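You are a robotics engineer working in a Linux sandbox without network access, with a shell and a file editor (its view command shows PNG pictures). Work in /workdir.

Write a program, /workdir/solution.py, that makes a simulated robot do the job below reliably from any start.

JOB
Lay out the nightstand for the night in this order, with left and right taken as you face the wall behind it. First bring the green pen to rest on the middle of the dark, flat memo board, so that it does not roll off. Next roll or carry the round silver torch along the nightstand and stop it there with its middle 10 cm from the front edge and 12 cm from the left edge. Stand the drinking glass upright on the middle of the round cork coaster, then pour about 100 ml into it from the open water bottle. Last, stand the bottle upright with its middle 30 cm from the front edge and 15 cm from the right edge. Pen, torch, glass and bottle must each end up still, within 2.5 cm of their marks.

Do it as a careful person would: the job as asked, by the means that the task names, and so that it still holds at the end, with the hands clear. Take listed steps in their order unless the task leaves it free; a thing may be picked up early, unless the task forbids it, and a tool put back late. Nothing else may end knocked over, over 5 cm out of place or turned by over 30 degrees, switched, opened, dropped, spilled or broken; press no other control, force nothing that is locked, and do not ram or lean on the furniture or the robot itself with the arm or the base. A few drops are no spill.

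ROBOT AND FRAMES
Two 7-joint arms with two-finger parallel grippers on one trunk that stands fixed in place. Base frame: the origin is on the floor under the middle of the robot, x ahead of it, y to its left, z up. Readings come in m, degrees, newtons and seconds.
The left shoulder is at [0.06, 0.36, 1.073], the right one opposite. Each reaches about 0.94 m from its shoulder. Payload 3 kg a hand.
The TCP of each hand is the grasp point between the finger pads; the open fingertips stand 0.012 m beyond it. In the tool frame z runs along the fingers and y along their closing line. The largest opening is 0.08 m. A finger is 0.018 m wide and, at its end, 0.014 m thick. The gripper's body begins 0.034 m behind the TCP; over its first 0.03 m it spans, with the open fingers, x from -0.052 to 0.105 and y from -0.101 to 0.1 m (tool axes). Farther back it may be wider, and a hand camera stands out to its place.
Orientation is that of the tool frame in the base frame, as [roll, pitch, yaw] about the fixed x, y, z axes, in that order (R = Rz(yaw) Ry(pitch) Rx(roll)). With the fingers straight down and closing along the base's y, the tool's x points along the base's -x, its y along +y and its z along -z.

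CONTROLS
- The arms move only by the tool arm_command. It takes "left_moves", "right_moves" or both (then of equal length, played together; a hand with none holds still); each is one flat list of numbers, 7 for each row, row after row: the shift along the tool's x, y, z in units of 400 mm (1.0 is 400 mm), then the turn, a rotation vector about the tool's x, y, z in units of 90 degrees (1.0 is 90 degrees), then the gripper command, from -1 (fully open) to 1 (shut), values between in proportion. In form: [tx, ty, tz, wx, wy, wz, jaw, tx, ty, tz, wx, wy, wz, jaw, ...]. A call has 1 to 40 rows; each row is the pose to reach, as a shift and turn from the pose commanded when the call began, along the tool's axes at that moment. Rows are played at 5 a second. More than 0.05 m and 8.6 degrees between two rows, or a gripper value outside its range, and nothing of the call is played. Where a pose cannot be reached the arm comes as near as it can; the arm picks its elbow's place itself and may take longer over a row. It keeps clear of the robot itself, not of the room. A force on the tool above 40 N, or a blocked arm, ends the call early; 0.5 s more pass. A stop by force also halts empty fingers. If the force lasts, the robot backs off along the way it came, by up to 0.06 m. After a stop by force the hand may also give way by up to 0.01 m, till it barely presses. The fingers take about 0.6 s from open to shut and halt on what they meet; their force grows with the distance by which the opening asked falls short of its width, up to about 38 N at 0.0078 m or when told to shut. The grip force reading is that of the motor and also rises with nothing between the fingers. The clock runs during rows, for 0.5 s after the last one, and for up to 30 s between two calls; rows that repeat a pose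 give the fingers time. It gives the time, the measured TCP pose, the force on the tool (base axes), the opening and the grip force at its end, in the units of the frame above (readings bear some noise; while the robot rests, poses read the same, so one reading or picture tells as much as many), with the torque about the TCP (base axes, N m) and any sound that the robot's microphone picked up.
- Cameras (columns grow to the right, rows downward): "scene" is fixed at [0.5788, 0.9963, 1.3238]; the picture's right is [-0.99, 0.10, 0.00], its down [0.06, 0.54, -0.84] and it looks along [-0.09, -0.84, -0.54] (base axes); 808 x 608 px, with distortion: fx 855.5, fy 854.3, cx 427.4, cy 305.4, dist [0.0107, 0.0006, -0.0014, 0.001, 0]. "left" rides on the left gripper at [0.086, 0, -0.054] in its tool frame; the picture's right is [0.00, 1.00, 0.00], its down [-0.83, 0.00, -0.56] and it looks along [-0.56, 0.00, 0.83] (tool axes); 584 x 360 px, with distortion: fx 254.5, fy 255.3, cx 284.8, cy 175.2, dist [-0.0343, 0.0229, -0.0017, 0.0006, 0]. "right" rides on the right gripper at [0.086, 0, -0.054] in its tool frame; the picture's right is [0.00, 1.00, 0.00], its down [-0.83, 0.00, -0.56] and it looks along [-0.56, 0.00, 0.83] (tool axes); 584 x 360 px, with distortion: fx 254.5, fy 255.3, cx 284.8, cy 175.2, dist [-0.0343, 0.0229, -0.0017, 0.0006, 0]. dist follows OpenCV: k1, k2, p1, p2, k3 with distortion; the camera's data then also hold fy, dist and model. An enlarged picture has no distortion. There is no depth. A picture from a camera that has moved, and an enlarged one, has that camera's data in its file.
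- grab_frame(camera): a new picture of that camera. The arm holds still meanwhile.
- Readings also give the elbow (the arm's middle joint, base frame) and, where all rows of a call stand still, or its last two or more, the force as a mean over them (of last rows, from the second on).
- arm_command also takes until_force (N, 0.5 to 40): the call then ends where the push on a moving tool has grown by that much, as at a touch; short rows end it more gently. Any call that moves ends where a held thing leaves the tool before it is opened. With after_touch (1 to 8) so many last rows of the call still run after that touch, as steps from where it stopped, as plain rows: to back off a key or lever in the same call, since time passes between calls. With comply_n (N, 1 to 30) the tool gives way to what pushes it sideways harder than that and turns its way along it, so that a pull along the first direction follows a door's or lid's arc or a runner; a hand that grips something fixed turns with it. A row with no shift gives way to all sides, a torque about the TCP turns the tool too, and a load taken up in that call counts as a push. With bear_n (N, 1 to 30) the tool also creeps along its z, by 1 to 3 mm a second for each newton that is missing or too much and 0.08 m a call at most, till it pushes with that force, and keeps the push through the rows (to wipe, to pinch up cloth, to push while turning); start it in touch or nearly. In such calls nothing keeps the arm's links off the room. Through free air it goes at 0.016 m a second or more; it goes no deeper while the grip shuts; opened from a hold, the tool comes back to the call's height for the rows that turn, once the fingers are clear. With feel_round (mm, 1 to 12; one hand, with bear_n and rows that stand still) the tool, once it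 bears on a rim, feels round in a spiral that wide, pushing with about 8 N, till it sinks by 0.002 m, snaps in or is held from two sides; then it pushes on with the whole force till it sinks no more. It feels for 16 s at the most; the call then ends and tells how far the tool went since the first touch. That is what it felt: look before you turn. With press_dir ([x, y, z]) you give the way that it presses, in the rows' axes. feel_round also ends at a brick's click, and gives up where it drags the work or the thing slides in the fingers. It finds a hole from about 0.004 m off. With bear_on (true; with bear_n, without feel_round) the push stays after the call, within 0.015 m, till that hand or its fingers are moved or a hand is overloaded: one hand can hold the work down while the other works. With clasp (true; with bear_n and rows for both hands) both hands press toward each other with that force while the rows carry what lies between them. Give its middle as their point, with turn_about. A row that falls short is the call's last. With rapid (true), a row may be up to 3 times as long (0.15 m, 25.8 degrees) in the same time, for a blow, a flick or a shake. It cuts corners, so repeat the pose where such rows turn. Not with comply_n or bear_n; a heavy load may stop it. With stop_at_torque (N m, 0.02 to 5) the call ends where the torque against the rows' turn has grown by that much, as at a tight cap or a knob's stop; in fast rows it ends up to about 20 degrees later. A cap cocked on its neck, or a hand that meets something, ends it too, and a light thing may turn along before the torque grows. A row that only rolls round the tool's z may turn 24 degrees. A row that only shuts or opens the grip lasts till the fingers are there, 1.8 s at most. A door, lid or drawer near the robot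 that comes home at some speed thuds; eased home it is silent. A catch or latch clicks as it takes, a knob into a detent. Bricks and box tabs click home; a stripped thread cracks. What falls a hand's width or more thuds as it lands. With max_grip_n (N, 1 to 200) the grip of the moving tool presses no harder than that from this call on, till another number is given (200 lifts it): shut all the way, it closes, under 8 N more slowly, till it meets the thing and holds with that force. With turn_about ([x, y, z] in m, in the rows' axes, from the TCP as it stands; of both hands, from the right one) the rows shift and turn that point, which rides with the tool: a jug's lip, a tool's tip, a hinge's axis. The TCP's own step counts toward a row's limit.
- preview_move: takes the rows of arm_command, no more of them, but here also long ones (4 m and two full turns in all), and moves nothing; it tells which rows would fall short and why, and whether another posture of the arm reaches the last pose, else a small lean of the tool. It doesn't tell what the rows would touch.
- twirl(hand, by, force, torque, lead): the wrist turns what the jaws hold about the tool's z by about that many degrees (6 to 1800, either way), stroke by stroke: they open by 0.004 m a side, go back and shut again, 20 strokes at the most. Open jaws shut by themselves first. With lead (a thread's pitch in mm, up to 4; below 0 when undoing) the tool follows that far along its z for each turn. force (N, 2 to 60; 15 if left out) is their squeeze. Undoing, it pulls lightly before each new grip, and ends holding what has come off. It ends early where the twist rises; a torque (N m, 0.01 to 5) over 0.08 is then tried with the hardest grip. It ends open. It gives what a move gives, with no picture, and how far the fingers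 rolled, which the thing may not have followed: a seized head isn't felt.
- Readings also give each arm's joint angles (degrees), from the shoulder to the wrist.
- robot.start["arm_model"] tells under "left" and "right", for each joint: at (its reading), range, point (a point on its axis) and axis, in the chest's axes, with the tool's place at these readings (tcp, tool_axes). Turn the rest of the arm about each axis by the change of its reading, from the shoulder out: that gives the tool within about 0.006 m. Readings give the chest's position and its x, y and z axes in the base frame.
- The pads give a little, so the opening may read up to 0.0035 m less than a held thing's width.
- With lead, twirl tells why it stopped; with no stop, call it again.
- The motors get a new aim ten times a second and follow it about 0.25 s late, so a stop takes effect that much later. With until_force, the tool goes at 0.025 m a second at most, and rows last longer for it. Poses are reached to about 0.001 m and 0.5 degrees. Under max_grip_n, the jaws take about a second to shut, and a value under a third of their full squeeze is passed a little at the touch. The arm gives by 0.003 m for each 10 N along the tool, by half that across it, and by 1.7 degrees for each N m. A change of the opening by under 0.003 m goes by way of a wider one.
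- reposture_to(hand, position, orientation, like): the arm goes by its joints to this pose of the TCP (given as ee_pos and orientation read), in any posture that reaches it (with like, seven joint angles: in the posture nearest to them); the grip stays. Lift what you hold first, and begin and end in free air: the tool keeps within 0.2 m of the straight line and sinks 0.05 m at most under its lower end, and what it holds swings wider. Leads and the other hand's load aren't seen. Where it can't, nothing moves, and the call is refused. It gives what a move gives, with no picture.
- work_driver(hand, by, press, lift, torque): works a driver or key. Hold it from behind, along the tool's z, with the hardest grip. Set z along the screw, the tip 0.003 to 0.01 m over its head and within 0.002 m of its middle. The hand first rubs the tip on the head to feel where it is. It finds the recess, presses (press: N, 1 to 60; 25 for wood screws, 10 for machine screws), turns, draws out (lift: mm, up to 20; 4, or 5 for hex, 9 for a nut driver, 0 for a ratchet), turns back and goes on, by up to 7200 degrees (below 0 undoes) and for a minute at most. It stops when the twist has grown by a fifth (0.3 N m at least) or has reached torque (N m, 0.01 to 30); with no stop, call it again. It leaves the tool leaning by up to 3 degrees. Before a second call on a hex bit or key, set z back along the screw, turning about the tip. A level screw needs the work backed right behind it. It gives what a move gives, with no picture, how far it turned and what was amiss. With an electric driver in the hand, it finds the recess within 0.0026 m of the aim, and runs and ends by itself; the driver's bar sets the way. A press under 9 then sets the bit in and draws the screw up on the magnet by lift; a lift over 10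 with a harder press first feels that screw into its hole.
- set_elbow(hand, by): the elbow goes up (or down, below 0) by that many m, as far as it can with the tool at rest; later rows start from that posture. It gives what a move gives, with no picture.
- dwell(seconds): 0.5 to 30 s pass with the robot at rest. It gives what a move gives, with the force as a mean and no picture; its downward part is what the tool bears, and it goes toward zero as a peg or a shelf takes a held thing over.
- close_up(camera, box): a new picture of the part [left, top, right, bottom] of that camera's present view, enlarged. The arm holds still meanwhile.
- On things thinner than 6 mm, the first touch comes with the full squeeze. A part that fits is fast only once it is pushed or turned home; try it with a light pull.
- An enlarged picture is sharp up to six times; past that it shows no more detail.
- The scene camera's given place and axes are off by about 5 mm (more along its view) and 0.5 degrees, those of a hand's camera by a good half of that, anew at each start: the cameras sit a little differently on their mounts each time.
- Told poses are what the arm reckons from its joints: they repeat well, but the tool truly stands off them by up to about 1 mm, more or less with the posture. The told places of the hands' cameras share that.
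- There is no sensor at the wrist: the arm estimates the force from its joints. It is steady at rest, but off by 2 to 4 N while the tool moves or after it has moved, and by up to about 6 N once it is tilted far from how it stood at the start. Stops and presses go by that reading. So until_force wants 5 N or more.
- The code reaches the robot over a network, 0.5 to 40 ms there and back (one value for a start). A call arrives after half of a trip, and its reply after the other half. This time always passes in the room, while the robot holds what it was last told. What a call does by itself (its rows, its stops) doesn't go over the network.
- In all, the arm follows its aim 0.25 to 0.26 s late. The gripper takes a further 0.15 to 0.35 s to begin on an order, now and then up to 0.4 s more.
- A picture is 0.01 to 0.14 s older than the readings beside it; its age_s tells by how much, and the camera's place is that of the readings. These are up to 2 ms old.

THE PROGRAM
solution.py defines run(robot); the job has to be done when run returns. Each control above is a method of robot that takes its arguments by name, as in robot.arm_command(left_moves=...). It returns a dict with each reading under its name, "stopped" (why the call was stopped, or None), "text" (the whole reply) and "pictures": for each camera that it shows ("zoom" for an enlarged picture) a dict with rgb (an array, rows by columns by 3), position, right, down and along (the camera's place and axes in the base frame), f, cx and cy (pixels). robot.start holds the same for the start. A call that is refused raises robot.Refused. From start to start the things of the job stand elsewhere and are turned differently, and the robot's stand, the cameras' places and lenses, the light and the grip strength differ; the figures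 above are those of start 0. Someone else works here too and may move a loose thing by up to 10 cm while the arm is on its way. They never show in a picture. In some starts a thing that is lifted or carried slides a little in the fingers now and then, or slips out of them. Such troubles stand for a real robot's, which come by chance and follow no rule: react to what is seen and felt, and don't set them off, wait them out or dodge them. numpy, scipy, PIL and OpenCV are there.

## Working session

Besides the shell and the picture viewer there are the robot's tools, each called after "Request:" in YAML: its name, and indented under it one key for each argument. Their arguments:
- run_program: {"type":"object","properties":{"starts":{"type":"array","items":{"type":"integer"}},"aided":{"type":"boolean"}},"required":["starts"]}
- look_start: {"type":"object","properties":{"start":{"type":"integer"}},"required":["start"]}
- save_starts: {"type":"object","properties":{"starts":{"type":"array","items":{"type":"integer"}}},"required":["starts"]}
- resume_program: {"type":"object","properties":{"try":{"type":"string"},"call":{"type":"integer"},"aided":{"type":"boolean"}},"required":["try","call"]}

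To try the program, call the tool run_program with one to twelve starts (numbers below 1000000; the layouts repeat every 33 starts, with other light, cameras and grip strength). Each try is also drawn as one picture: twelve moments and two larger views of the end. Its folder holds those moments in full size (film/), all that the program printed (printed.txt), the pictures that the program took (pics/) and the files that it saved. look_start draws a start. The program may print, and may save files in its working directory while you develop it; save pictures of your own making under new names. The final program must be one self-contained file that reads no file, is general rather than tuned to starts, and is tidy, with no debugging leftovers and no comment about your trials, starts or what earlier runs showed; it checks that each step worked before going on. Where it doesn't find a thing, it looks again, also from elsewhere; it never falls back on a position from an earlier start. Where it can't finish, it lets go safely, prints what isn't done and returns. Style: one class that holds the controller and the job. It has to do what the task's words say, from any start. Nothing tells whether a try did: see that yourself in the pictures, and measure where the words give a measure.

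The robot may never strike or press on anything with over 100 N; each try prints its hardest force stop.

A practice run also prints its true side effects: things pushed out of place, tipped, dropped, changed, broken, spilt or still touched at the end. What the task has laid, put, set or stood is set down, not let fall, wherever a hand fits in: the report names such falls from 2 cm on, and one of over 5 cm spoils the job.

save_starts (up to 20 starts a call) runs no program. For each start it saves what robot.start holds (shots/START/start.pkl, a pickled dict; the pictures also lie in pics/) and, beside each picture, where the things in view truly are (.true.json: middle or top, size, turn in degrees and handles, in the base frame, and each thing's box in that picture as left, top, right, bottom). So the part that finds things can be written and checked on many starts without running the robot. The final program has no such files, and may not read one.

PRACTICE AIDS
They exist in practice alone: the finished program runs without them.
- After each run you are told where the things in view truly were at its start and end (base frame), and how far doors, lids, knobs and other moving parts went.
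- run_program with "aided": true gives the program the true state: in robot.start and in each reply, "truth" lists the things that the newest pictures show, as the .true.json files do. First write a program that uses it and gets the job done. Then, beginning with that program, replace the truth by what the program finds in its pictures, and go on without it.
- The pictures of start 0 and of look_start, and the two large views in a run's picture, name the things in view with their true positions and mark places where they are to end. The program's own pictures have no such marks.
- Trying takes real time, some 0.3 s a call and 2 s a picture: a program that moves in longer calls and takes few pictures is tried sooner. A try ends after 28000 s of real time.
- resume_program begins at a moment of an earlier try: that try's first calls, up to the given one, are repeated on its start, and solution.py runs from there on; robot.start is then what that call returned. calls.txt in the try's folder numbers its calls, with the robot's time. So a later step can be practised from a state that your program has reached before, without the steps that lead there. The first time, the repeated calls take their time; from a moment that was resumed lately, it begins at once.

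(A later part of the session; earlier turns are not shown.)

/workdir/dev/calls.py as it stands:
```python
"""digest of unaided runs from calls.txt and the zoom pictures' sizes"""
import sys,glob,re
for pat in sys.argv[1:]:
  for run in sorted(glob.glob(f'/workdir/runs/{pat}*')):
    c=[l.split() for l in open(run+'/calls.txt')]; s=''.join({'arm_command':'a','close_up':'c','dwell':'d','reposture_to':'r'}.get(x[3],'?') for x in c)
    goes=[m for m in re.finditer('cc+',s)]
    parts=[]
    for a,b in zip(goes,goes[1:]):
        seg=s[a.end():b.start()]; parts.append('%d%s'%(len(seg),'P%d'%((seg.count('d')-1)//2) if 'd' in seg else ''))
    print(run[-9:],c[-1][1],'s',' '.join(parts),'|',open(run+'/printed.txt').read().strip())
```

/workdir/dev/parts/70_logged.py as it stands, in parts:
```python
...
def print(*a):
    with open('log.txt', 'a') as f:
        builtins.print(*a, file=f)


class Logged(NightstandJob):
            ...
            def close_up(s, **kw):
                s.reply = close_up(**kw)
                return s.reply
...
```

Request:
run_program:
  starts: [50028,50031,50034,50037,50040,50043,50046,50049,50052,50055,50058]

```text
start 50028: the program ran to its end; ended at 234 s after 131 calls; force stops 1, the hardest at 40 N; side effects: none; picture: runs/031_start50028/film.png
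truly, at the start (base frame, m): pen middle [0.456, 0.107, 0.555], turned -90.0 degrees; memo board middle [0.54, -0.2, 0.554], turned 0.0 degrees; torch middle [0.427, -0.165, 0.572], turned -90.0 degrees; nightstand top top [0.59, -0.023, 0.55], turned -90.0 degrees; tumbler middle [0.686, -0.151, 0.596], turned -7.0 degrees; coaster middle [0.615, -0.025, 0.553], turned -6.0 degrees; water bottle middle [0.764, -0.051, 0.637], turned 161.0 degrees; do-not-disturb switch middle [0.792, 0.146, 0.823], turned to -3.5 degrees (shut -4.0, open 4.0); make-up-room switch middle [0.792, 0.112, 0.823], turned to -3.5 degrees (shut -4.0, open 4.0); left lamp switch middle [0.792, 0.06, 0.823], turned to -3.5 degrees (shut -4.0, open 4.0); right lamp switch middle [0.792, 0.026, 0.823], turned to -3.5 degrees (shut -4.0, open 4.0); telephone handset middle [0.681, 0.161, 0.602], turned -90.0 degrees; telephone key star middle [0.628, 0.114, 0.583], slid to -0.0 (shut 0.0, open 0.002); telephone key 7 middle [0.646, 0.114, 0.585], slid to -0.0 (shut 0.0, open 0.002); telephone redial key middle [0.606, 0.111, 0.581], slid to -0.0 (shut 0.0, open 0.002); telephone key 4 middle [0.663, 0.114, 0.587], slid to -0.0 (shut 0.0, open 0.002)
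truly, at the end (base frame, m): pen middle [0.539, -0.196, 0.562], turned -105.0 degrees; memo board middle [0.54, -0.2, 0.554], turned 0.0 degrees; torch middle [0.488, 0.131, 0.572], turned -60.0 degrees; nightstand top top [0.59, -0.023, 0.55], turned -90.0 degrees; tumbler middle [0.617, -0.021, 0.602], turned -20.0 degrees; coaster middle [0.615, -0.025, 0.553], turned -6.0 degrees; water bottle middle [0.689, -0.151, 0.637], turned 120.0 degrees; do-not-disturb switch middle [0.792, 0.146, 0.823], turned to -3.5 degrees (shut -4.0, open 4.0); make-up-room switch middle [0.792, 0.112, 0.823], turned to -3.5 degrees (shut -4.0, open 4.0); left lamp switch middle [0.792, 0.06, 0.823], turned to -3.5 degrees (shut -4.0, open 4.0); right lamp switch middle [0.792, 0.026, 0.823], turned to -3.5 degrees (shut -4.0, open 4.0); tote bag middle [0.486, -0.638, 0.724]; master switch middle [0.792, -0.043, 0.823], turned to 3.5 degrees (shut -4.0, open 4.0); left pillow middle [0.684, 0.558, 0.721]
truly, parts that move: do-not-disturb switch turns from -4 (shut) to 4 (open) degrees: -3.5 at the start, -3.5 to -3.5 on the way, -3.5 at the end; make-up-room switch turns from -4 (shut) to 4 (open) degrees: -3.5 at the start, -3.5 to -3.5 on the way, -3.5 at the end; left lamp switch turns from -4 (shut) to 4 (open) degrees: -3.5 at the start, -3.5 to -3.5 on the way, -3.5 at the end; right lamp switch turns from -4 (shut) to 4 (open) degrees: -3.5 at the start, -3.5 to -3.5 on the way, -3.5 at the end; telephone key star slides from 0 (shut) to 2 (open) mm: -0 at the start, -0 to -0 on the way, -0 at the end; telephone key 7 slides from 0 (shut) to 2 (open) mm: -0 at the start, -0 to -0 on the way, -0 at the end; telephone redial key slides from 0 (shut) to 2 (open) mm: -0 at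 the start, -0 to -0 on the way, -0 at the end; telephone key 4 slides from 0 (shut) to 2 (open) mm: -0 at the start, -0 to -0 on the way, -0 at the end
Done; the glass holds about 110 ml.

start 50031: the program ran to its end; ended at 219 s after 127 calls; force stops 0; side effects: water tipped; spilled 210 ml or g; something was spilt; picture: runs/031_start50031/film.png
truly, at the start (base frame, m): pen middle [0.596, 0.143, 0.555], turned -90.0 degrees; memo board middle [0.59, -0.15, 0.554], turned 0.0 degrees; torch middle [0.496, -0.095, 0.572], turned -90.0 degrees; nightstand top top [0.64, 0.027, 0.55], turned -90.0 degrees; tumbler middle [0.81, -0.056, 0.596], turned 11.0 degrees; coaster middle [0.64, 0.01, 0.553], turned -90.0 degrees; water bottle middle [0.759, 0.051, 0.637], turned -102.0 degrees; tote bag middle [0.536, -0.588, 0.724]; do-not-disturb switch middle [0.842, 0.196, 0.823], turned to -3.5 degrees (shut -4.0, open 4.0); make-up-room switch middle [0.842, 0.162, 0.823], turned to -3.5 degrees (shut -4.0, open 4.0); left lamp switch middle [0.842, 0.11, 0.823], turned to -3.5 degrees (shut -4.0, open 4.0); right lamp switch middle [0.842, 0.076, 0.823], turned to -3.5 degrees (shut -4.0, open 4.0); earbud case middle [0.394, -0.553, 0.582], turned -152.0 degrees; telephone redial key middle [0.656, 0.161, 0.581], slid to -0.0 (shut 0.0, open 0.002); telephone key star middle [0.678, 0.164, 0.583], slid to -0.0 (shut 0.0, open 0.002); telephone handset middle [0.731, 0.211, 0.602], turned -90.0 degrees
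truly, at the end (base frame, m): pen middle [0.552, -0.15, 0.562], turned -102.0 degrees; memo board middle [0.552, -0.149, 0.554], turned 18.0 degrees; torch middle [0.542, 0.18, 0.572], turned -85.0 degrees; nightstand top top [0.64, 0.027, 0.55], turned -90.0 degrees; tumbler middle [0.64, 0.01, 0.602], turned 25.0 degrees; coaster middle [0.64, 0.01, 0.553], turned -90.0 degrees; water bottle middle [0.551, -0.011, 0.578], turned -125.0 degrees; do-not-disturb switch middle [0.842, 0.196, 0.823], turned to -3.5 degrees (shut -4.0, open 4.0); make-up-room switch middle [0.842, 0.162, 0.823], turned to -3.5 degrees (shut -4.0, open 4.0); left lamp switch middle [0.842, 0.11, 0.823], turned to -3.5 degrees (shut -4.0, open 4.0); right lamp switch middle [0.842, 0.076, 0.823], turned to -3.5 degrees (shut -4.0, open 4.0); tote bag middle [0.536, -0.588, 0.724]; master switch middle [0.842, 0.007, 0.823], turned to 3.5 degrees (shut -4.0, open 4.0); left pillow middle [0.734, 0.608, 0.721]
truly, parts that move: do-not-disturb switch turns from -4 (shut) to 4 (open) degrees: -3.5 at the start, -3.5 to -3.5 on the way, -3.5 at the end; make-up-room switch turns from -4 (shut) to 4 (open) degrees: -3.5 at the start, -3.5 to -3.5 on the way, -3.5 at the end; left lamp switch turns from -4 (shut) to 4 (open) degrees: -3.5 at the start, -3.5 to -3.5 on the way, -3.5 at the end; right lamp switch turns from -4 (shut) to 4 (open) degrees: -3.5 at the start, -3.5 to -3.5 on the way, -3.5 at the end; telephone redial key slides from 0 (shut) to 2 (open) mm: -0 at the start, -0 to -0 on the way, -0 at the end; telephone key star slides from 0 (shut) to 2 (open) mm: -0 at the start, -0 to -0 on the way, -0 at the end; master switch turns from -4 (shut) to 4 (open) degrees: 3.5 at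 the start, 3.5 to 3.5 on the way, 3.5 at the end; telephone speaker key slides from 0 (shut) to 2 (open) mm: -0 at the start, -0 to -0 on the way, -0 at the end
Not done: pour, bottle (not found: bottle).
Not seen at the last look: bottle

start 50034: the program ran to its end; ended at 256 s after 142 calls; force stops 0; side effects: none; picture: runs/031_start50034/film.png
truly, at the start (base frame, m): pen middle [0.529, 0.222, 0.555], turned -90.0 degrees; memo board middle [0.59, -0.15, 0.554], turned 0.0 degrees; torch middle [0.496, -0.026, 0.572], turned -90.0 degrees; nightstand top top [0.64, 0.026, 0.55], turned -90.0 degrees; tumbler middle [0.761, -0.053, 0.596], turned -119.0 degrees; coaster middle [0.64, 0.01, 0.553], turned -90.0 degrees; water bottle middle [0.759, 0.051, 0.637], turned -102.0 degrees; make-up-room switch middle [0.842, 0.162, 0.823], turned to -3.5 degrees (shut -4.0, open 4.0); do-not-disturb switch middle [0.842, 0.196, 0.823], turned to -3.5 degrees (shut -4.0, open 4.0); left lamp switch middle [0.842, 0.11, 0.823], turned to -3.5 degrees (shut -4.0, open 4.0); tote bag middle [0.535, -0.588, 0.724]; right lamp switch middle [0.842, 0.076, 0.823], turned to -3.5 degrees (shut -4.0, open 4.0); master switch middle [0.842, 0.007, 0.823], turned to 3.5 degrees (shut -4.0, open 4.0); telephone redial key middle [0.656, 0.161, 0.581], slid to -0.0 (shut 0.0, open 0.002); telephone speaker key middle [0.656, 0.124, 0.581], slid to -0.0 (shut 0.0, open 0.002); telephone key star middle [0.678, 0.164, 0.583], slid to -0.0 (shut 0.0, open 0.002)
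truly, at the end (base frame, m): pen middle [0.588, -0.152, 0.562], turned -90.0 degrees; memo board middle [0.59, -0.15, 0.554], turned 0.0 degrees; torch middle [0.537, 0.183, 0.572], turned -60.0 degrees; nightstand top top [0.64, 0.026, 0.55], turned -90.0 degrees; tumbler middle [0.637, 0.008, 0.602], turned -101.0 degrees; coaster middle [0.64, 0.01, 0.553], turned -90.0 degrees; water bottle middle [0.739, -0.101, 0.637], turned -102.0 degrees; do-not-disturb switch middle [0.842, 0.196, 0.823], turned to -3.5 degrees (shut -4.0, open 4.0); make-up-room switch middle [0.842, 0.162, 0.823], turned to -3.5 degrees (shut -4.0, open 4.0); left lamp switch middle [0.842, 0.11, 0.823], turned to -3.5 degrees (shut -4.0, open 4.0); tote bag middle [0.535, -0.588, 0.724]; right lamp switch middle [0.842, 0.076, 0.823], turned to -3.5 degrees (shut -4.0, open 4.0); master switch middle [0.842, 0.007, 0.823], turned to 3.5 degrees (shut -4.0, open 4.0); left pillow middle [0.734, 0.608, 0.721]
truly, parts that move: make-up-room switch turns from -4 (shut) to 4 (open) degrees: -3.5 at the start, -3.5 to -3.5 on the way, -3.5 at the end; do-not-disturb switch turns from -4 (shut) to 4 (open) degrees: -3.5 at the start, -3.5 to -3.5 on the way, -3.5 at the end; left lamp switch turns from -4 (shut) to 4 (open) degrees: -3.5 at the start, -3.5 to -3.5 on the way, -3.5 at the end; right lamp switch turns from -4 (shut) to 4 (open) degrees: -3.5 at the start, -3.5 to -3.5 on the way, -3.5 at the end; master switch turns from -4 (shut) to 4 (open) degrees: 3.5 at the start, 3.5 to 3.5 on the way, 3.5 at the end; telephone redial key slides from 0 (shut) to 2 (open) mm: -0 at the start, -0 to -0 on the way, -0 at the end; telephone speaker key slides from 0 (shut) to 2 (open) mm: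 -0 at the start, -0 to -0 on the way, -0 at the end; telephone key star slides from 0 (shut) to 2 (open) mm: -0 at the start, -0 to -0 on the way, -0 at the end
Done; the glass holds about 100 ml.

start 50037: the program ran to its end; ended at 277 s after 154 calls; force stops 0; side effects: none; picture: runs/031_start50037/film.png
truly, at the start (base frame, m): pen middle [0.516, 0.28, 0.555], turned -90.0 degrees; memo board middle [0.59, -0.1, 0.554], turned 0.0 degrees; torch middle [0.502, 0.1, 0.572], turned -90.0 degrees; nightstand top top [0.64, 0.077, 0.55], turned -90.0 degrees; tumbler middle [0.757, -0.021, 0.596], turned -58.0 degrees; coaster middle [0.64, 0.06, 0.553], turned -90.0 degrees; water bottle middle [0.787, 0.09, 0.637], turned 129.0 degrees; make-up-room switch middle [0.842, 0.212, 0.823], turned to -3.5 degrees (shut -4.0, open 4.0); do-not-disturb switch middle [0.842, 0.246, 0.823], turned to -3.5 degrees (shut -4.0, open 4.0); left lamp switch middle [0.842, 0.16, 0.823], turned to -3.5 degrees (shut -4.0, open 4.0); tote bag middle [0.536, -0.538, 0.724]; right lamp switch middle [0.842, 0.126, 0.823], turned to -3.5 degrees (shut -4.0, open 4.0); telephone redial key middle [0.656, 0.211, 0.581], slid to -0.0 (shut 0.0, open 0.002); telephone speaker key middle [0.656, 0.174, 0.581], slid to -0.0 (shut 0.0, open 0.002); master switch middle [0.842, 0.057, 0.823], turned to 3.5 degrees (shut -4.0, open 4.0); telephone key star middle [0.678, 0.214, 0.583], slid to -0.0 (shut 0.0, open 0.002)
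truly, at the end (base frame, m): pen middle [0.591, -0.101, 0.562], turned -90.0 degrees; memo board middle [0.59, -0.1, 0.554], turned 0.0 degrees; torch middle [0.541, 0.231, 0.572], turned -61.0 degrees; nightstand top top [0.64, 0.077, 0.55], turned -90.0 degrees; tumbler middle [0.638, 0.06, 0.602], turned -43.0 degrees; coaster middle [0.641, 0.06, 0.553], turned -90.0 degrees; water bottle middle [0.741, -0.05, 0.637], turned 160.0 degrees; do-not-disturb switch middle [0.842, 0.246, 0.823], turned to -3.5 degrees (shut -4.0, open 4.0); make-up-room switch middle [0.842, 0.212, 0.823], turned to -3.5 degrees (shut -4.0, open 4.0); left lamp switch middle [0.842, 0.16, 0.823], turned to -3.5 degrees (shut -4.0, open 4.0); right lamp switch middle [0.842, 0.126, 0.823], turned to -3.5 degrees (shut -4.0, open 4.0); tote bag middle [0.536, -0.538, 0.724]; master switch middle [0.842, 0.057, 0.823], turned to 3.5 degrees (shut -4.0, open 4.0); left pillow middle [0.734, 0.658, 0.721]
truly, parts that move: make-up-room switch turns from -4 (shut) to 4 (open) degrees: -3.5 at the start, -3.5 to -3.5 on the way, -3.5 at the end; do-not-disturb switch turns from -4 (shut) to 4 (open) degrees: -3.5 at the start, -3.5 to -3.5 on the way, -3.5 at the end; left lamp switch turns from -4 (shut) to 4 (open) degrees: -3.5 at the start, -3.5 to -3.5 on the way, -3.5 at the end; right lamp switch turns from -4 (shut) to 4 (open) degrees: -3.5 at the start, -3.5 to -3.5 on the way, -3.5 at the end; telephone redial key slides from 0 (shut) to 2 (open) mm: -0 at the start, -0 to -0 on the way, -0 at the end; telephone speaker key slides from 0 (shut) to 2 (open) mm: -0 at the start, -0 to -0 on the way, -0 at the end; master switch turns from -4 (shut) to 4 (open) degrees: 3.5 at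 the start, 3.5 to 3.5 on the way, 3.5 at the end; telephone key star slides from 0 (shut) to 2 (open) mm: -0 at the start, -0 to -0 on the way, -0 at the end
Done; the glass holds about 102 ml.

start 50040: the program ran to its end; ended at 265 s after 141 calls; force stops 0; side effects: none; picture: runs/031_start50040/film.png
truly, at the start (base frame, m): pen middle [0.48, 0.027, 0.555], turned -90.0 degrees; memo board middle [0.595, -0.21, 0.554], turned 2.0 degrees; torch middle [0.487, -0.202, 0.572], turned -90.0 degrees; nightstand top top [0.64, -0.023, 0.55], turned -90.0 degrees; tumbler middle [0.73, -0.14, 0.596], turned -90.0 degrees; coaster middle [0.64, -0.04, 0.553], turned -90.0 degrees; water bottle middle [0.806, -0.043, 0.637], turned -49.0 degrees; do-not-disturb switch middle [0.842, 0.146, 0.823], turned to -3.5 degrees (shut -4.0, open 4.0); make-up-room switch middle [0.842, 0.112, 0.823], turned to -3.5 degrees (shut -4.0, open 4.0); left lamp switch middle [0.842, 0.06, 0.823], turned to -3.5 degrees (shut -4.0, open 4.0); telephone redial key middle [0.656, 0.111, 0.581], slid to -0.0 (shut 0.0, open 0.002); right lamp switch middle [0.842, 0.026, 0.823], turned to -3.5 degrees (shut -4.0, open 4.0); telephone speaker key middle [0.656, 0.074, 0.581], slid to -0.0 (shut 0.0, open 0.002); telephone key star middle [0.678, 0.114, 0.583], slid to -0.0 (shut 0.0, open 0.002); tote bag middle [0.536, -0.638, 0.724]; telephone key 0 middle [0.678, 0.096, 0.583], slid to -0.0 (shut 0.0, open 0.002)
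truly, at the end (base frame, m): pen middle [0.591, -0.205, 0.562], turned -103.0 degrees; memo board middle [0.595, -0.21, 0.554], turned 2.0 degrees; torch middle [0.538, 0.131, 0.572], turned -60.0 degrees; nightstand top top [0.64, -0.023, 0.55], turned -90.0 degrees; tumbler middle [0.639, -0.043, 0.602], turned -74.0 degrees; coaster middle [0.64, -0.04, 0.553], turned -90.0 degrees; water bottle middle [0.738, -0.151, 0.637], turned -63.0 degrees; do-not-disturb switch middle [0.842, 0.146, 0.823], turned to -3.5 degrees (shut -4.0, open 4.0); make-up-room switch middle [0.842, 0.112, 0.823], turned to -3.5 degrees (shut -4.0, open 4.0); left lamp switch middle [0.842, 0.06, 0.823], turned to -3.5 degrees (shut -4.0, open 4.0); tote bag middle [0.536, -0.638, 0.724]; right lamp switch middle [0.842, 0.026, 0.823], turned to -3.5 degrees (shut -4.0, open 4.0); master switch middle [0.842, -0.043, 0.823], turned to 3.5 degrees (shut -4.0, open 4.0); left pillow middle [0.734, 0.558, 0.721]
truly, parts that move: do-not-disturb switch turns from -4 (shut) to 4 (open) degrees: -3.5 at the start, -3.5 to -3.5 on the way, -3.5 at the end; make-up-room switch turns from -4 (shut) to 4 (open) degrees: -3.5 at the start, -3.5 to -3.5 on the way, -3.5 at the end; left lamp switch turns from -4 (shut) to 4 (open) degrees: -3.5 at the start, -3.5 to -3.5 on the way, -3.5 at the end; telephone redial key slides from 0 (shut) to 2 (open) mm: -0 at the start, -0 to -0 on the way, -0 at the end; right lamp switch turns from -4 (shut) to 4 (open) degrees: -3.5 at the start, -3.5 to -3.5 on the way, -3.5 at the end; telephone speaker key slides from 0 (shut) to 2 (open) mm: -0 at the start, -0 to -0 on the way, -0 at the end; telephone key star slides from 0 (shut) to 2 (open) mm: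 -0 at the start, -0 to -0 on the way, -0 at the end; telephone key 0 slides from 0 (shut) to 2 (open) mm: -0 at the start, -0 to -0 on the way, -0 at the end
Done; the glass holds about 106 ml.

start 50043: the program ran to its end; ended at 276 s after 151 calls; force stops 0; side effects: none; picture: runs/031_start50043/film.png
truly, at the start (base frame, m): pen middle [0.562, 0.006, 0.555], turned -90.0 degrees; memo board middle [0.533, -0.201, 0.554], turned 179.0 degrees; torch middle [0.499, 0.073, 0.572], turned -90.0 degrees; nightstand top top [0.64, -0.023, 0.55], turned -90.0 degrees; tumbler middle [0.712, -0.172, 0.596], turned 83.0 degrees; coaster middle [0.64, -0.04, 0.553], turned -90.0 degrees; water bottle middle [0.8, -0.058, 0.637], turned 57.0 degrees; do-not-disturb switch middle [0.842, 0.146, 0.823], turned to -3.5 degrees (shut -4.0, open 4.0); make-up-room switch middle [0.842, 0.112, 0.823], turned to -3.5 degrees (shut -4.0, open 4.0); left lamp switch middle [0.842, 0.06, 0.823], turned to -3.5 degrees (shut -4.0, open 4.0); right lamp switch middle [0.842, 0.026, 0.823], turned to -3.5 degrees (shut -4.0, open 4.0); tote bag middle [0.536, -0.638, 0.724]; telephone handset middle [0.731, 0.161, 0.602], turned -90.0 degrees; telephone key star middle [0.678, 0.114, 0.583], slid to -0.0 (shut 0.0, open 0.002); telephone redial key middle [0.656, 0.111, 0.581], slid to -0.0 (shut 0.0, open 0.002); telephone key 7 middle [0.696, 0.114, 0.585], slid to -0.0 (shut 0.0, open 0.002)
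truly, at the end (base frame, m): pen middle [0.53, -0.199, 0.562], turned -91.0 degrees; memo board middle [0.533, -0.201, 0.554], turned 179.0 degrees; torch middle [0.539, 0.131, 0.572], turned -61.0 degrees; nightstand top top [0.64, -0.023, 0.55], turned -90.0 degrees; tumbler middle [0.638, -0.04, 0.602], turned 100.0 degrees; coaster middle [0.64, -0.04, 0.553], turned -90.0 degrees; water bottle middle [0.74, -0.149, 0.637], turned 57.0 degrees; do-not-disturb switch middle [0.842, 0.146, 0.823], turned to -3.5 degrees (shut -4.0, open 4.0); make-up-room switch middle [0.842, 0.112, 0.823], turned to -3.5 degrees (shut -4.0, open 4.0); left lamp switch middle [0.842, 0.06, 0.823], turned to -3.5 degrees (shut -4.0, open 4.0); right lamp switch middle [0.842, 0.026, 0.823], turned to -3.5 degrees (shut -4.0, open 4.0); tote bag middle [0.536, -0.638, 0.724]; master switch middle [0.842, -0.043, 0.823], turned to 3.5 degrees (shut -4.0, open 4.0); left pillow middle [0.734, 0.558, 0.721]
truly, parts that move: do-not-disturb switch turns from -4 (shut) to 4 (open) degrees: -3.5 at the start, -3.5 to -3.5 on the way, -3.5 at the end; make-up-room switch turns from -4 (shut) to 4 (open) degrees: -3.5 at the start, -3.5 to -3.5 on the way, -3.5 at the end; left lamp switch turns from -4 (shut) to 4 (open) degrees: -3.5 at the start, -3.5 to -3.5 on the way, -3.5 at the end; right lamp switch turns from -4 (shut) to 4 (open) degrees: -3.5 at the start, -3.5 to -3.5 on the way, -3.5 at the end; telephone key star slides from 0 (shut) to 2 (open) mm: -0 at the start, -0 to -0 on the way, -0 at the end; telephone redial key slides from 0 (shut) to 2 (open) mm: -0 at the start, -0 to -0 on the way, -0 at the end; telephone key 7 slides from 0 (shut) to 2 (open) mm: -0 at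 the start, -0 to -0 on the way, -0 at the end; master switch turns from -4 (shut) to 4 (open) degrees: 3.5 at the start, 3.5 to 3.5 on the way, 3.5 at the end
Done; the glass holds about 100 ml.

start 50046: the program ran to its end; ended at 302 s after 171 calls; force stops 0; side effects: none; picture: runs/031_start50046/film.png
truly, at the start (base frame, m): pen middle [0.461, 0.105, 0.555], turned -90.0 degrees; memo board middle [0.556, -0.104, 0.554], turned 124.0 degrees; torch middle [0.502, 0.092, 0.572], turned -90.0 degrees; nightstand top top [0.64, 0.076, 0.55], turned -90.0 degrees; tumbler middle [0.73, -0.04, 0.596], turned -90.0 degrees; coaster middle [0.699, 0.068, 0.553], turned 2.0 degrees; water bottle middle [0.816, 0.027, 0.637], turned 16.0 degrees; make-up-room switch middle [0.842, 0.212, 0.823], turned to -3.5 degrees (shut -4.0, open 4.0); do-not-disturb switch middle [0.842, 0.246, 0.823], turned to -3.5 degrees (shut -4.0, open 4.0); left lamp switch middle [0.842, 0.16, 0.823], turned to -3.5 degrees (shut -4.0, open 4.0); right lamp switch middle [0.842, 0.126, 0.823], turned to -3.5 degrees (shut -4.0, open 4.0); master switch middle [0.842, 0.057, 0.823], turned to 3.5 degrees (shut -4.0, open 4.0); telephone redial key middle [0.656, 0.211, 0.581], slid to -0.0 (shut 0.0, open 0.002); telephone handset middle [0.732, 0.261, 0.602], turned -90.0 degrees; telephone key star middle [0.678, 0.214, 0.583], slid to -0.0 (shut 0.0, open 0.002); telephone key 0 middle [0.678, 0.195, 0.583], slid to -0.0 (shut 0.0, open 0.002)
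truly, at the end (base frame, m): pen middle [0.551, -0.104, 0.562], turned -146.0 degrees; memo board middle [0.556, -0.104, 0.554], turned 124.0 degrees; torch middle [0.538, 0.229, 0.572], turned -61.0 degrees; nightstand top top [0.64, 0.076, 0.55], turned -90.0 degrees; tumbler middle [0.699, 0.07, 0.602], turned -76.0 degrees; coaster middle [0.704, 0.069, 0.553], turned 3.0 degrees; water bottle middle [0.738, -0.05, 0.637], turned -29.0 degrees; do-not-disturb switch middle [0.842, 0.246, 0.823], turned to -3.5 degrees (shut -4.0, open 4.0); make-up-room switch middle [0.842, 0.212, 0.823], turned to -3.5 degrees (shut -4.0, open 4.0); left lamp switch middle [0.842, 0.16, 0.823], turned to -3.5 degrees (shut -4.0, open 4.0); right lamp switch middle [0.842, 0.126, 0.823], turned to -3.5 degrees (shut -4.0, open 4.0); tote bag middle [0.535, -0.538, 0.724]; master switch middle [0.842, 0.057, 0.823], turned to 3.5 degrees (shut -4.0, open 4.0); left pillow middle [0.734, 0.658, 0.721]
truly, parts that move: make-up-room switch turns from -4 (shut) to 4 (open) degrees: -3.5 at the start, -3.5 to -3.5 on the way, -3.5 at the end; do-not-disturb switch turns from -4 (shut) to 4 (open) degrees: -3.5 at the start, -3.5 to -3.5 on the way, -3.5 at the end; left lamp switch turns from -4 (shut) to 4 (open) degrees: -3.5 at the start, -3.5 to -3.5 on the way, -3.5 at the end; right lamp switch turns from -4 (shut) to 4 (open) degrees: -3.5 at the start, -3.5 to -3.5 on the way, -3.5 at the end; master switch turns from -4 (shut) to 4 (open) degrees: 3.5 at the start, 3.5 to 3.5 on the way, 3.5 at the end; telephone redial key slides from 0 (shut) to 2 (open) mm: -0 at the start, -0 to -0 on the way, -0 at the end; telephone key star slides from 0 (shut) to 2 (open) mm: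 -0 at the start, -0 to -0 on the way, -0 at the end; telephone key 0 slides from 0 (shut) to 2 (open) mm: -0 at the start, -0 to -0 on the way, -0 at the end
Done; the glass holds about 102 ml.

start 50049: the program ran to its end; ended at 298 s after 162 calls; force stops 0; side effects: none; picture: runs/031_start50049/film.png
truly, at the start (base frame, m): pen middle [0.599, 0.23, 0.555], turned -90.0 degrees; memo board middle [0.59, -0.1, 0.554], turned 0.0 degrees; torch middle [0.485, 0.192, 0.572], turned -90.0 degrees; nightstand top top [0.64, 0.076, 0.55], turned -90.0 degrees; tumbler middle [0.73, -0.058, 0.596], turned 166.0 degrees; coaster middle [0.64, 0.06, 0.553], turned -90.0 degrees; water bottle middle [0.792, 0.06, 0.637], turned 44.0 degrees; do-not-disturb switch middle [0.842, 0.246, 0.823], turned to -3.5 degrees (shut -4.0, open 4.0); make-up-room switch middle [0.842, 0.212, 0.823], turned to -3.5 degrees (shut -4.0, open 4.0); master switch middle [0.842, 0.057, 0.823], turned to 3.5 degrees (shut -4.0, open 4.0); left lamp switch middle [0.842, 0.16, 0.823], turned to -3.5 degrees (shut -4.0, open 4.0); tote bag middle [0.535, -0.538, 0.724]; right lamp switch middle [0.842, 0.126, 0.823], turned to -3.5 degrees (shut -4.0, open 4.0); telephone redial key middle [0.656, 0.211, 0.581], slid to -0.0 (shut 0.0, open 0.002); telephone speaker key middle [0.656, 0.174, 0.581], slid to -0.0 (shut 0.0, open 0.002); telephone key star middle [0.678, 0.214, 0.583], slid to -0.0 (shut 0.0, open 0.002)
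truly, at the end (base frame, m): pen middle [0.587, -0.101, 0.562], turned -121.0 degrees; memo board middle [0.59, -0.1, 0.554], turned 0.0 degrees; torch middle [0.538, 0.229, 0.572], turned -61.0 degrees; nightstand top top [0.64, 0.076, 0.55], turned -90.0 degrees; tumbler middle [0.636, 0.061, 0.602], turned -180.0 degrees; coaster middle [0.64, 0.06, 0.553], turned -90.0 degrees; water bottle middle [0.738, -0.051, 0.637], turned 50.0 degrees; do-not-disturb switch middle [0.842, 0.246, 0.823], turned to -3.5 degrees (shut -4.0, open 4.0); make-up-room switch middle [0.842, 0.212, 0.823], turned to -3.5 degrees (shut -4.0, open 4.0); left lamp switch middle [0.842, 0.16, 0.823], turned to -3.5 degrees (shut -4.0, open 4.0); tote bag middle [0.535, -0.538, 0.724]; right lamp switch middle [0.842, 0.126, 0.823], turned to -3.5 degrees (shut -4.0, open 4.0); master switch middle [0.842, 0.057, 0.823], turned to 3.5 degrees (shut -4.0, open 4.0); left pillow middle [0.734, 0.658, 0.721]
truly, parts that move: do-not-disturb switch turns from -4 (shut) to 4 (open) degrees: -3.5 at the start, -3.5 to -3.5 on the way, -3.5 at the end; make-up-room switch turns from -4 (shut) to 4 (open) degrees: -3.5 at the start, -3.5 to -3.5 on the way, -3.5 at the end; master switch turns from -4 (shut) to 4 (open) degrees: 3.5 at the start, 3.5 to 3.5 on the way, 3.5 at the end; left lamp switch turns from -4 (shut) to 4 (open) degrees: -3.5 at the start, -3.5 to -3.5 on the way, -3.5 at the end; right lamp switch turns from -4 (shut) to 4 (open) degrees: -3.5 at the start, -3.5 to -3.5 on the way, -3.5 at the end; telephone redial key slides from 0 (shut) to 2 (open) mm: -0 at the start, -0 to -0 on the way, -0 at the end; telephone speaker key slides from 0 (shut) to 2 (open) mm: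 -0 at the start, -0 to -0 on the way, -0 at the end; telephone key star slides from 0 (shut) to 2 (open) mm: -0 at the start, -0 to -0 on the way, -0 at the end
Done; the glass holds about 100 ml.

start 50052: the program ran to its end; ended at 235 s after 125 calls; force stops 0; side effects: none; picture: runs/031_start50052/film.png
truly, at the start (base frame, m): pen middle [0.603, 0.145, 0.555], turned -90.0 degrees; memo board middle [0.59, -0.2, 0.554], turned 0.0 degrees; torch middle [0.471, -0.155, 0.572], turned -90.0 degrees; nightstand top top [0.64, -0.023, 0.55], turned -90.0 degrees; tumbler middle [0.75, -0.11, 0.596], turned 172.0 degrees; coaster middle [0.64, -0.04, 0.553], turned -90.0 degrees; water bottle middle [0.786, -0.006, 0.637], turned -95.0 degrees; do-not-disturb switch middle [0.842, 0.146, 0.823], turned to -3.5 degrees (shut -4.0, open 4.0); make-up-room switch middle [0.842, 0.112, 0.823], turned to -3.5 degrees (shut -4.0, open 4.0); left lamp switch middle [0.842, 0.06, 0.823], turned to -3.5 degrees (shut -4.0, open 4.0); right lamp switch middle [0.842, 0.026, 0.823], turned to -3.5 degrees (shut -4.0, open 4.0); master switch middle [0.842, -0.043, 0.823], turned to 3.5 degrees (shut -4.0, open 4.0); telephone handset middle [0.731, 0.161, 0.602], turned -90.0 degrees; telephone key 7 middle [0.696, 0.114, 0.585], slid to -0.0 (shut 0.0, open 0.002); telephone key star middle [0.678, 0.114, 0.583], slid to -0.0 (shut 0.0, open 0.002); telephone key 4 middle [0.713, 0.114, 0.587], slid to -0.0 (shut 0.0, open 0.002)
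truly, at the end (base frame, m): pen middle [0.586, -0.201, 0.562], turned -135.0 degrees; memo board middle [0.59, -0.2, 0.554], turned 0.0 degrees; torch middle [0.538, 0.131, 0.572], turned -60.0 degrees; nightstand top top [0.64, -0.023, 0.55], turned -90.0 degrees; tumbler middle [0.637, -0.042, 0.602], turned -171.0 degrees; coaster middle [0.64, -0.04, 0.553], turned -90.0 degrees; water bottle middle [0.738, -0.15, 0.637], turned -94.0 degrees; do-not-disturb switch middle [0.842, 0.146, 0.823], turned to -3.5 degrees (shut -4.0, open 4.0); make-up-room switch middle [0.842, 0.112, 0.823], turned to -3.5 degrees (shut -4.0, open 4.0); left lamp switch middle [0.842, 0.06, 0.823], turned to -3.5 degrees (shut -4.0, open 4.0); tote bag middle [0.536, -0.638, 0.724]; right lamp switch middle [0.842, 0.026, 0.823], turned to -3.5 degrees (shut -4.0, open 4.0); master switch middle [0.842, -0.043, 0.823], turned to 3.5 degrees (shut -4.0, open 4.0); left pillow middle [0.734, 0.558, 0.721]
truly, parts that move: do-not-disturb switch turns from -4 (shut) to 4 (open) degrees: -3.5 at the start, -3.5 to -3.5 on the way, -3.5 at the end; make-up-room switch turns from -4 (shut) to 4 (open) degrees: -3.5 at the start, -3.5 to -3.5 on the way, -3.5 at the end; left lamp switch turns from -4 (shut) to 4 (open) degrees: -3.5 at the start, -3.5 to -3.5 on the way, -3.5 at the end; right lamp switch turns from -4 (shut) to 4 (open) degrees: -3.5 at the start, -3.5 to -3.5 on the way, -3.5 at the end; master switch turns from -4 (shut) to 4 (open) degrees: 3.5 at the start, 3.5 to 3.5 on the way, 3.5 at the end; telephone key 7 slides from 0 (shut) to 2 (open) mm: -0 at the start, -0 to -0 on the way, -0 at the end; telephone key star slides from 0 (shut) to 2 (open) mm: -0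 at the start, -0 to -0 on the way, -0 at the end; telephone key 4 slides from 0 (shut) to 2 (open) mm: -0 at the start, -0 to -0 on the way, -0 at the end
Done; the glass holds about 98 ml.

start 50055: the program ran to its end; ended at 282 s after 154 calls; force stops 0; side effects: none; picture: runs/031_start50055/film.png
truly, at the start (base frame, m): pen middle [0.556, 0.186, 0.555], turned -90.0 degrees; memo board middle [0.59, -0.15, 0.554], turned 0.0 degrees; torch middle [0.491, -0.115, 0.572], turned -90.0 degrees; nightstand top top [0.64, 0.027, 0.55], turned -90.0 degrees; tumbler middle [0.805, -0.071, 0.596], turned -27.0 degrees; coaster middle [0.64, 0.01, 0.553], turned -90.0 degrees; water bottle middle [0.799, 0.037, 0.637], turned -50.0 degrees; do-not-disturb switch middle [0.842, 0.196, 0.823], turned to -3.5 degrees (shut -4.0, open 4.0); make-up-room switch middle [0.842, 0.162, 0.823], turned to -3.5 degrees (shut -4.0, open 4.0); left lamp switch middle [0.842, 0.11, 0.823], turned to -3.5 degrees (shut -4.0, open 4.0); telephone redial key middle [0.656, 0.161, 0.581], slid to -0.0 (shut 0.0, open 0.002); telephone key star middle [0.678, 0.164, 0.583], slid to -0.0 (shut 0.0, open 0.002); tote bag middle [0.536, -0.588, 0.724]; right lamp switch middle [0.842, 0.076, 0.823], turned to -3.5 degrees (shut -4.0, open 4.0); telephone speaker key middle [0.656, 0.124, 0.581], slid to -0.0 (shut 0.0, open 0.002); telephone handset middle [0.731, 0.211, 0.602], turned -90.0 degrees
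truly, at the end (base frame, m): pen middle [0.588, -0.152, 0.562], turned -75.0 degrees; memo board middle [0.59, -0.15, 0.554], turned 0.0 degrees; torch middle [0.539, 0.182, 0.572], turned -60.0 degrees; nightstand top top [0.64, 0.027, 0.55], turned -90.0 degrees; tumbler middle [0.641, 0.011, 0.602], turned -56.0 degrees; coaster middle [0.64, 0.01, 0.553], turned -90.0 degrees; water bottle middle [0.739, -0.101, 0.637], turned -23.0 degrees; do-not-disturb switch middle [0.842, 0.196, 0.823], turned to -3.5 degrees (shut -4.0, open 4.0); make-up-room switch middle [0.842, 0.162, 0.823], turned to -3.5 degrees (shut -4.0, open 4.0); left lamp switch middle [0.842, 0.11, 0.823], turned to -3.5 degrees (shut -4.0, open 4.0); tote bag middle [0.536, -0.588, 0.724]; right lamp switch middle [0.842, 0.076, 0.823], turned to -3.5 degrees (shut -4.0, open 4.0); master switch middle [0.842, 0.007, 0.823], turned to 3.5 degrees (shut -4.0, open 4.0); left pillow middle [0.734, 0.608, 0.721]
truly, parts that move: do-not-disturb switch turns from -4 (shut) to 4 (open) degrees: -3.5 at the start, -3.5 to -3.5 on the way, -3.5 at the end; make-up-room switch turns from -4 (shut) to 4 (open) degrees: -3.5 at the start, -3.5 to -3.5 on the way, -3.5 at the end; left lamp switch turns from -4 (shut) to 4 (open) degrees: -3.5 at the start, -3.5 to -3.5 on the way, -3.5 at the end; telephone redial key slides from 0 (shut) to 2 (open) mm: -0 at the start, -0 to -0 on the way, -0 at the end; telephone key star slides from 0 (shut) to 2 (open) mm: -0 at the start, -0 to -0 on the way, -0 at the end; right lamp switch turns from -4 (shut) to 4 (open) degrees: -3.5 at the start, -3.5 to -3.5 on the way, -3.5 at the end; telephone speaker key slides from 0 (shut) to 2 (open) mm: -0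 at the start, -0 to -0 on the way, -0 at the end; master switch turns from -4 (shut) to 4 (open) degrees: 3.5 at the start, 3.5 to 3.5 on the way, 3.5 at the end
Done; the glass holds about 109 ml.

start 50058: the program ran to its end; ended at 257 s after 140 calls; force stops 0; side effects: none; picture: runs/031_start50058/film.png
truly, at the start (base frame, m): pen middle [0.531, 0.143, 0.555], turned -90.0 degrees; memo board middle [0.59, -0.2, 0.554], turned 0.0 degrees; torch middle [0.47, -0.077, 0.572], turned -90.0 degrees; nightstand top top [0.64, -0.023, 0.55], turned -90.0 degrees; tumbler middle [0.73, -0.14, 0.596], turned -90.0 degrees; coaster middle [0.64, -0.04, 0.553], turned -90.0 degrees; water bottle middle [0.759, -0.038, 0.637], turned 95.0 degrees; do-not-disturb switch middle [0.842, 0.146, 0.823], turned to -3.5 degrees (shut -4.0, open 4.0); make-up-room switch middle [0.842, 0.112, 0.823], turned to -3.5 degrees (shut -4.0, open 4.0); telephone redial key middle [0.656, 0.111, 0.581], slid to -0.0 (shut 0.0, open 0.002); master switch middle [0.842, -0.043, 0.823], turned to 3.5 degrees (shut -4.0, open 4.0); left lamp switch middle [0.842, 0.06, 0.823], turned to -3.5 degrees (shut -4.0, open 4.0); telephone key star middle [0.678, 0.114, 0.583], slid to -0.0 (shut 0.0, open 0.002); telephone speaker key middle [0.656, 0.074, 0.581], slid to -0.0 (shut 0.0, open 0.002); handset cord middle [0.661, 0.223, 0.557]; telephone handset middle [0.731, 0.161, 0.602], turned -90.0 degrees
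truly, at the end (base frame, m): pen middle [0.587, -0.2, 0.562], turned -90.0 degrees; memo board middle [0.59, -0.2, 0.554], turned 0.0 degrees; torch middle [0.539, 0.131, 0.571], turned -62.0 degrees; nightstand top top [0.64, -0.023, 0.55], turned -90.0 degrees; tumbler middle [0.636, -0.041, 0.602], turned -72.0 degrees; coaster middle [0.64, -0.04, 0.553], turned -90.0 degrees; water bottle middle [0.737, -0.149, 0.637], turned 114.0 degrees; do-not-disturb switch middle [0.842, 0.146, 0.823], turned to -3.5 degrees (shut -4.0, open 4.0); make-up-room switch middle [0.842, 0.112, 0.823], turned to -3.5 degrees (shut -4.0, open 4.0); left lamp switch middle [0.842, 0.06, 0.823], turned to -3.5 degrees (shut -4.0, open 4.0); right lamp switch middle [0.842, 0.026, 0.823], turned to -3.5 degrees (shut -4.0, open 4.0); tote bag middle [0.536, -0.638, 0.724]; master switch middle [0.842, -0.043, 0.823], turned to 3.5 degrees (shut -4.0, open 4.0); left pillow middle [0.734, 0.558, 0.721]
truly, parts that move: do-not-disturb switch turns from -4 (shut) to 4 (open) degrees: -3.5 at the start, -3.5 to -3.5 on the way, -3.5 at the end; make-up-room switch turns from -4 (shut) to 4 (open) degrees: -3.5 at the start, -3.5 to -3.5 on the way, -3.5 at the end; telephone redial key slides from 0 (shut) to 2 (open) mm: -0 at the start, -0 to -0 on the way, -0 at the end; master switch turns from -4 (shut) to 4 (open) degrees: 3.5 at the start, 3.5 to 3.5 on the way, 3.5 at the end; left lamp switch turns from -4 (shut) to 4 (open) degrees: -3.5 at the start, -3.5 to -3.5 on the way, -3.5 at the end; telephone key star slides from 0 (shut) to 2 (open) mm: -0 at the start, -0 to -0 on the way, -0 at the end; telephone speaker key slides from 0 (shut) to 2 (open) mm: -0 at the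 start, -0 to -0 on the way, -0 at the end; right lamp switch turns from -4 (shut) to 4 (open) degrees: -3.5 at the start, -3.5 to -3.5 on the way, -3.5 at the end
Done; the glass holds about 99 ml.
```

```bash
cd /workdir; python3 dev/calls.py 031_; sed -n 85,130p runs/031_start50031/calls.txt | cut -c1-60 | paste - - -; ls runs/031_start50031/pics | tr '\n' ' '; cat dev/zooms.py
```

```text
tart50028 233.9 s 2 21 18 20 13 39P5 | Done; the glass holds about 110 ml.
tart50031 218.8 s 2 19 21 20 19 17 2 3 | Not done: pour, bottle (not found: bottle).
Not seen at the last look: bottle
tart50034 255.6 s 2 20 18 19 11 14 38P4 | Done; the glass holds about 100 ml.
tart50037 276.9 s 2 21 19 21 21 13 37P4 | Done; the glass holds about 102 ml.
tart50040 265.0 s 2 16 11 19 18 14 41P5 | Done; the glass holds about 106 ml.
tart50043 275.7 s 2 20 17 18 14 10 13 35P4 | Done; the glass holds about 100 ml.
tart50046 302.1 s 2 18 21 19 19 20 13 37P4 | Done; the glass holds about 102 ml.
tart50049 297.7 s 2 19 14 17 19 21 13 35P4 | Done; the glass holds about 100 ml.
tart50052 235.2 s 2 19 17 19 13 37P4 | Done; the glass holds about 98 ml.
tart50055 282.2 s 2 19 18 21 20 13 41P5 | Done; the glass holds about 109 ml.
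tart50058 257.3 s 2 20 14 17 18 14 35P4 | Done; the glass holds about 99 ml.
85 138.2 s close_up	86 139.9 s arm_command	87 142.1 s arm_command
88 145.4 s arm_command	89 148.8 s arm_command	90 150.0 s arm_command
91 150.7 s arm_command	92 152.2 s arm_command	93 154.3 s arm_command
94 158.4 s arm_command	95 159.1 s arm_command	96 159.1 s close_up
97 159.1 s close_up	98 172.8 s arm_command	99 172.8 s close_up
100 174.1 s arm_command	101 175.2 s arm_command	102 175.2 s close_up
103 176.6 s arm_command	104 176.6 s close_up	105 178.4 s arm_command
106 178.4 s close_up	107 180.0 s arm_command	108 182.4 s arm_command
109 184.9 s arm_command	110 185.7 s arm_command	111 187.7 s arm_command
112 189.8 s arm_command	113 190.5 s arm_command	114 195.8 s arm_command
115 195.8 s close_up	116 195.9 s close_up	117 205.9 s arm_command
118 207.1 s arm_command	119 207.1 s close_up	120 207.1 s close_up
121 213.2 s arm_command	122 213.9 s arm_command	123 215.8 s arm_command
124 215.8 s close_up	125 215.8 s close_up	126 217.7 s arm_command
127 218.8 s arm_command		
000_left.json 000_left.png 000_right.json 000_right.png 000_scene.json 000_scene.png 003_zoom.json 003_zoom.png 004_zoom.json 004_zoom.png 008_zoom.json 008_zoom.png 009_zoom.json 009_zoom.png 010_zoom.json 010_zoom.png 011_zoom.json 011_zoom.png 014_zoom.json 014_zoom.png 017_zoom.json 017_zoom.png 020_zoom.json 020_zoom.png 022_zoom.json 022_zoom.png 028_zoom.json 028_zoom.png 036_zoom.json 036_zoom.png 037_zoom.json 037_zoom.png 041_zoom.json 041_zoom.png 043_zoom.json 043_zoom.png 047_zoom.json 047_zoom.png 049_zoom.json 049_zoom.png 051_zoom.json 051_zoom.png 064_zoom.json 064_zoom.png 065_zoom.json 065_zoom.png 068_zoom.json 068_zoom.png 071_zoom.json 071_zoom.png 073_zoom.json 073_zoom.png 076_zoom.json 076_zoom.png 081_zoom.json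 081_zoom.png 091_zoom.json 091_zoom.png 092_zoom.json 092_zoom.png 095_zoom.json 095_zoom.png 098_zoom.json 098_zoom.png 100_zoom.json 100_zoom.png 102_zoom.json 102_zoom.png 116_zoom.json 116_zoom.png 117_zoom.json 117_zoom.png 120_zoom.json 120_zoom.png 123_zoom.json 123_zoom.png 125_zoom.json 125_zoom.png 127_zoom.json 127_zoom.png 138_zoom.json 138_zoom.png 139_zoom.json 139_zoom.png 143_zoom.json 143_zoom.png 144_zoom.json 144_zoom.png 148_zoom.json 148_zoom.png 149_zoom.json 149_zoom.png """montage of a run's zoom pictures by call number range: zooms.py RUN first last"""
import sys,glob,cv2,numpy as np
run=glob.glob(f'/workdir/runs/{sys.argv[1]}*')[0]; c=[l.split() for l in open(run+'/calls.txt')]; z=sorted(glob.glob(run+'/pics/*_zoom.png')); ims=[]
for f,x in zip(z,[x for x in c if x[3]=='close_up']):
    if int(sys.argv[2])<=int(x[0])<=int(sys.argv[3]):
        im=cv2.resize((255*(cv2.imread(f)/255.)**0.7).astype(np.uint8),(438,270)); cv2.putText(im,f'{x[0]} {x[1]}s',(4,16),0,0.55,(0,255,255),2); ims.append(im)
while len(ims)%3: ims.append(ims[0]*0)
cv2.imwrite('/workdir/dev/m2.png',np.vstack([np.hstack(ims[k:k+3]) for k in range(0,len(ims),3)]))
```

View /workdir/runs/031_start50031/film.png

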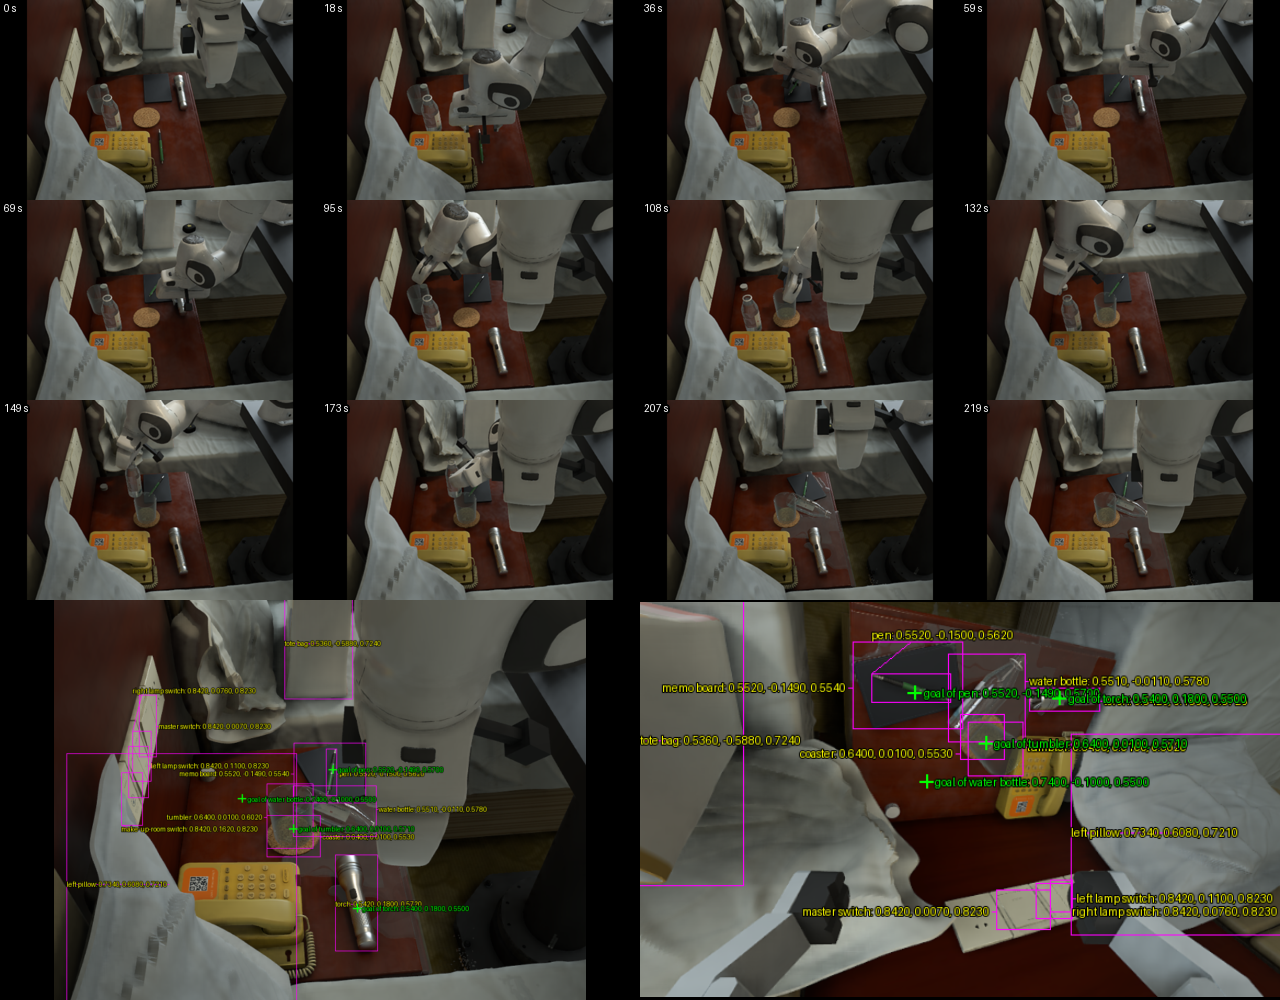

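```bash
cd /workdir && cat > dev/probe.py <<'P'
import numpy as np, pickle
from scipy.spatial.transform import Rotation
def run(robot):
    s=robot.start
    print(s['text'][:200] if s.get('stopped') else 'no stop')
    for h in ('right','left'):
        if s[h+'_gripper_width']<0.075:
            R=Rotation.from_euler('xyz',s[h+'_orientation'],degrees=True).as_matrix(); hand=h
            print(h,s[h+'_ee_pos'],s[h+'_orientation'],s[h+'_gripper_width'],s[h+'_grasp_force'],s[h+'_contact_force'],s[h+'_torque'])
    for cam in ('right','left'):
        r=robot.close_up(camera=cam,box=[0,0,584,360])
        pickle.dump(dict(pic=r['pictures']['zoom'],truth=r.get('truth'),state={k:v for k,v in s.items() if k!='pictures'}),open(cam+'.pkl','wb'))
        for t in r.get('truth') or []:
            if t['name'] in ('water bottle','memo board') and cam=='right': print({k:t.get(k) for k in ('name','centre','tilt','yaw','foot_top_z')})
P
cp dev/probe.py solution.py; python3 dev/zooms.py 031_start50031 96 116
```

```text
(no output)
```

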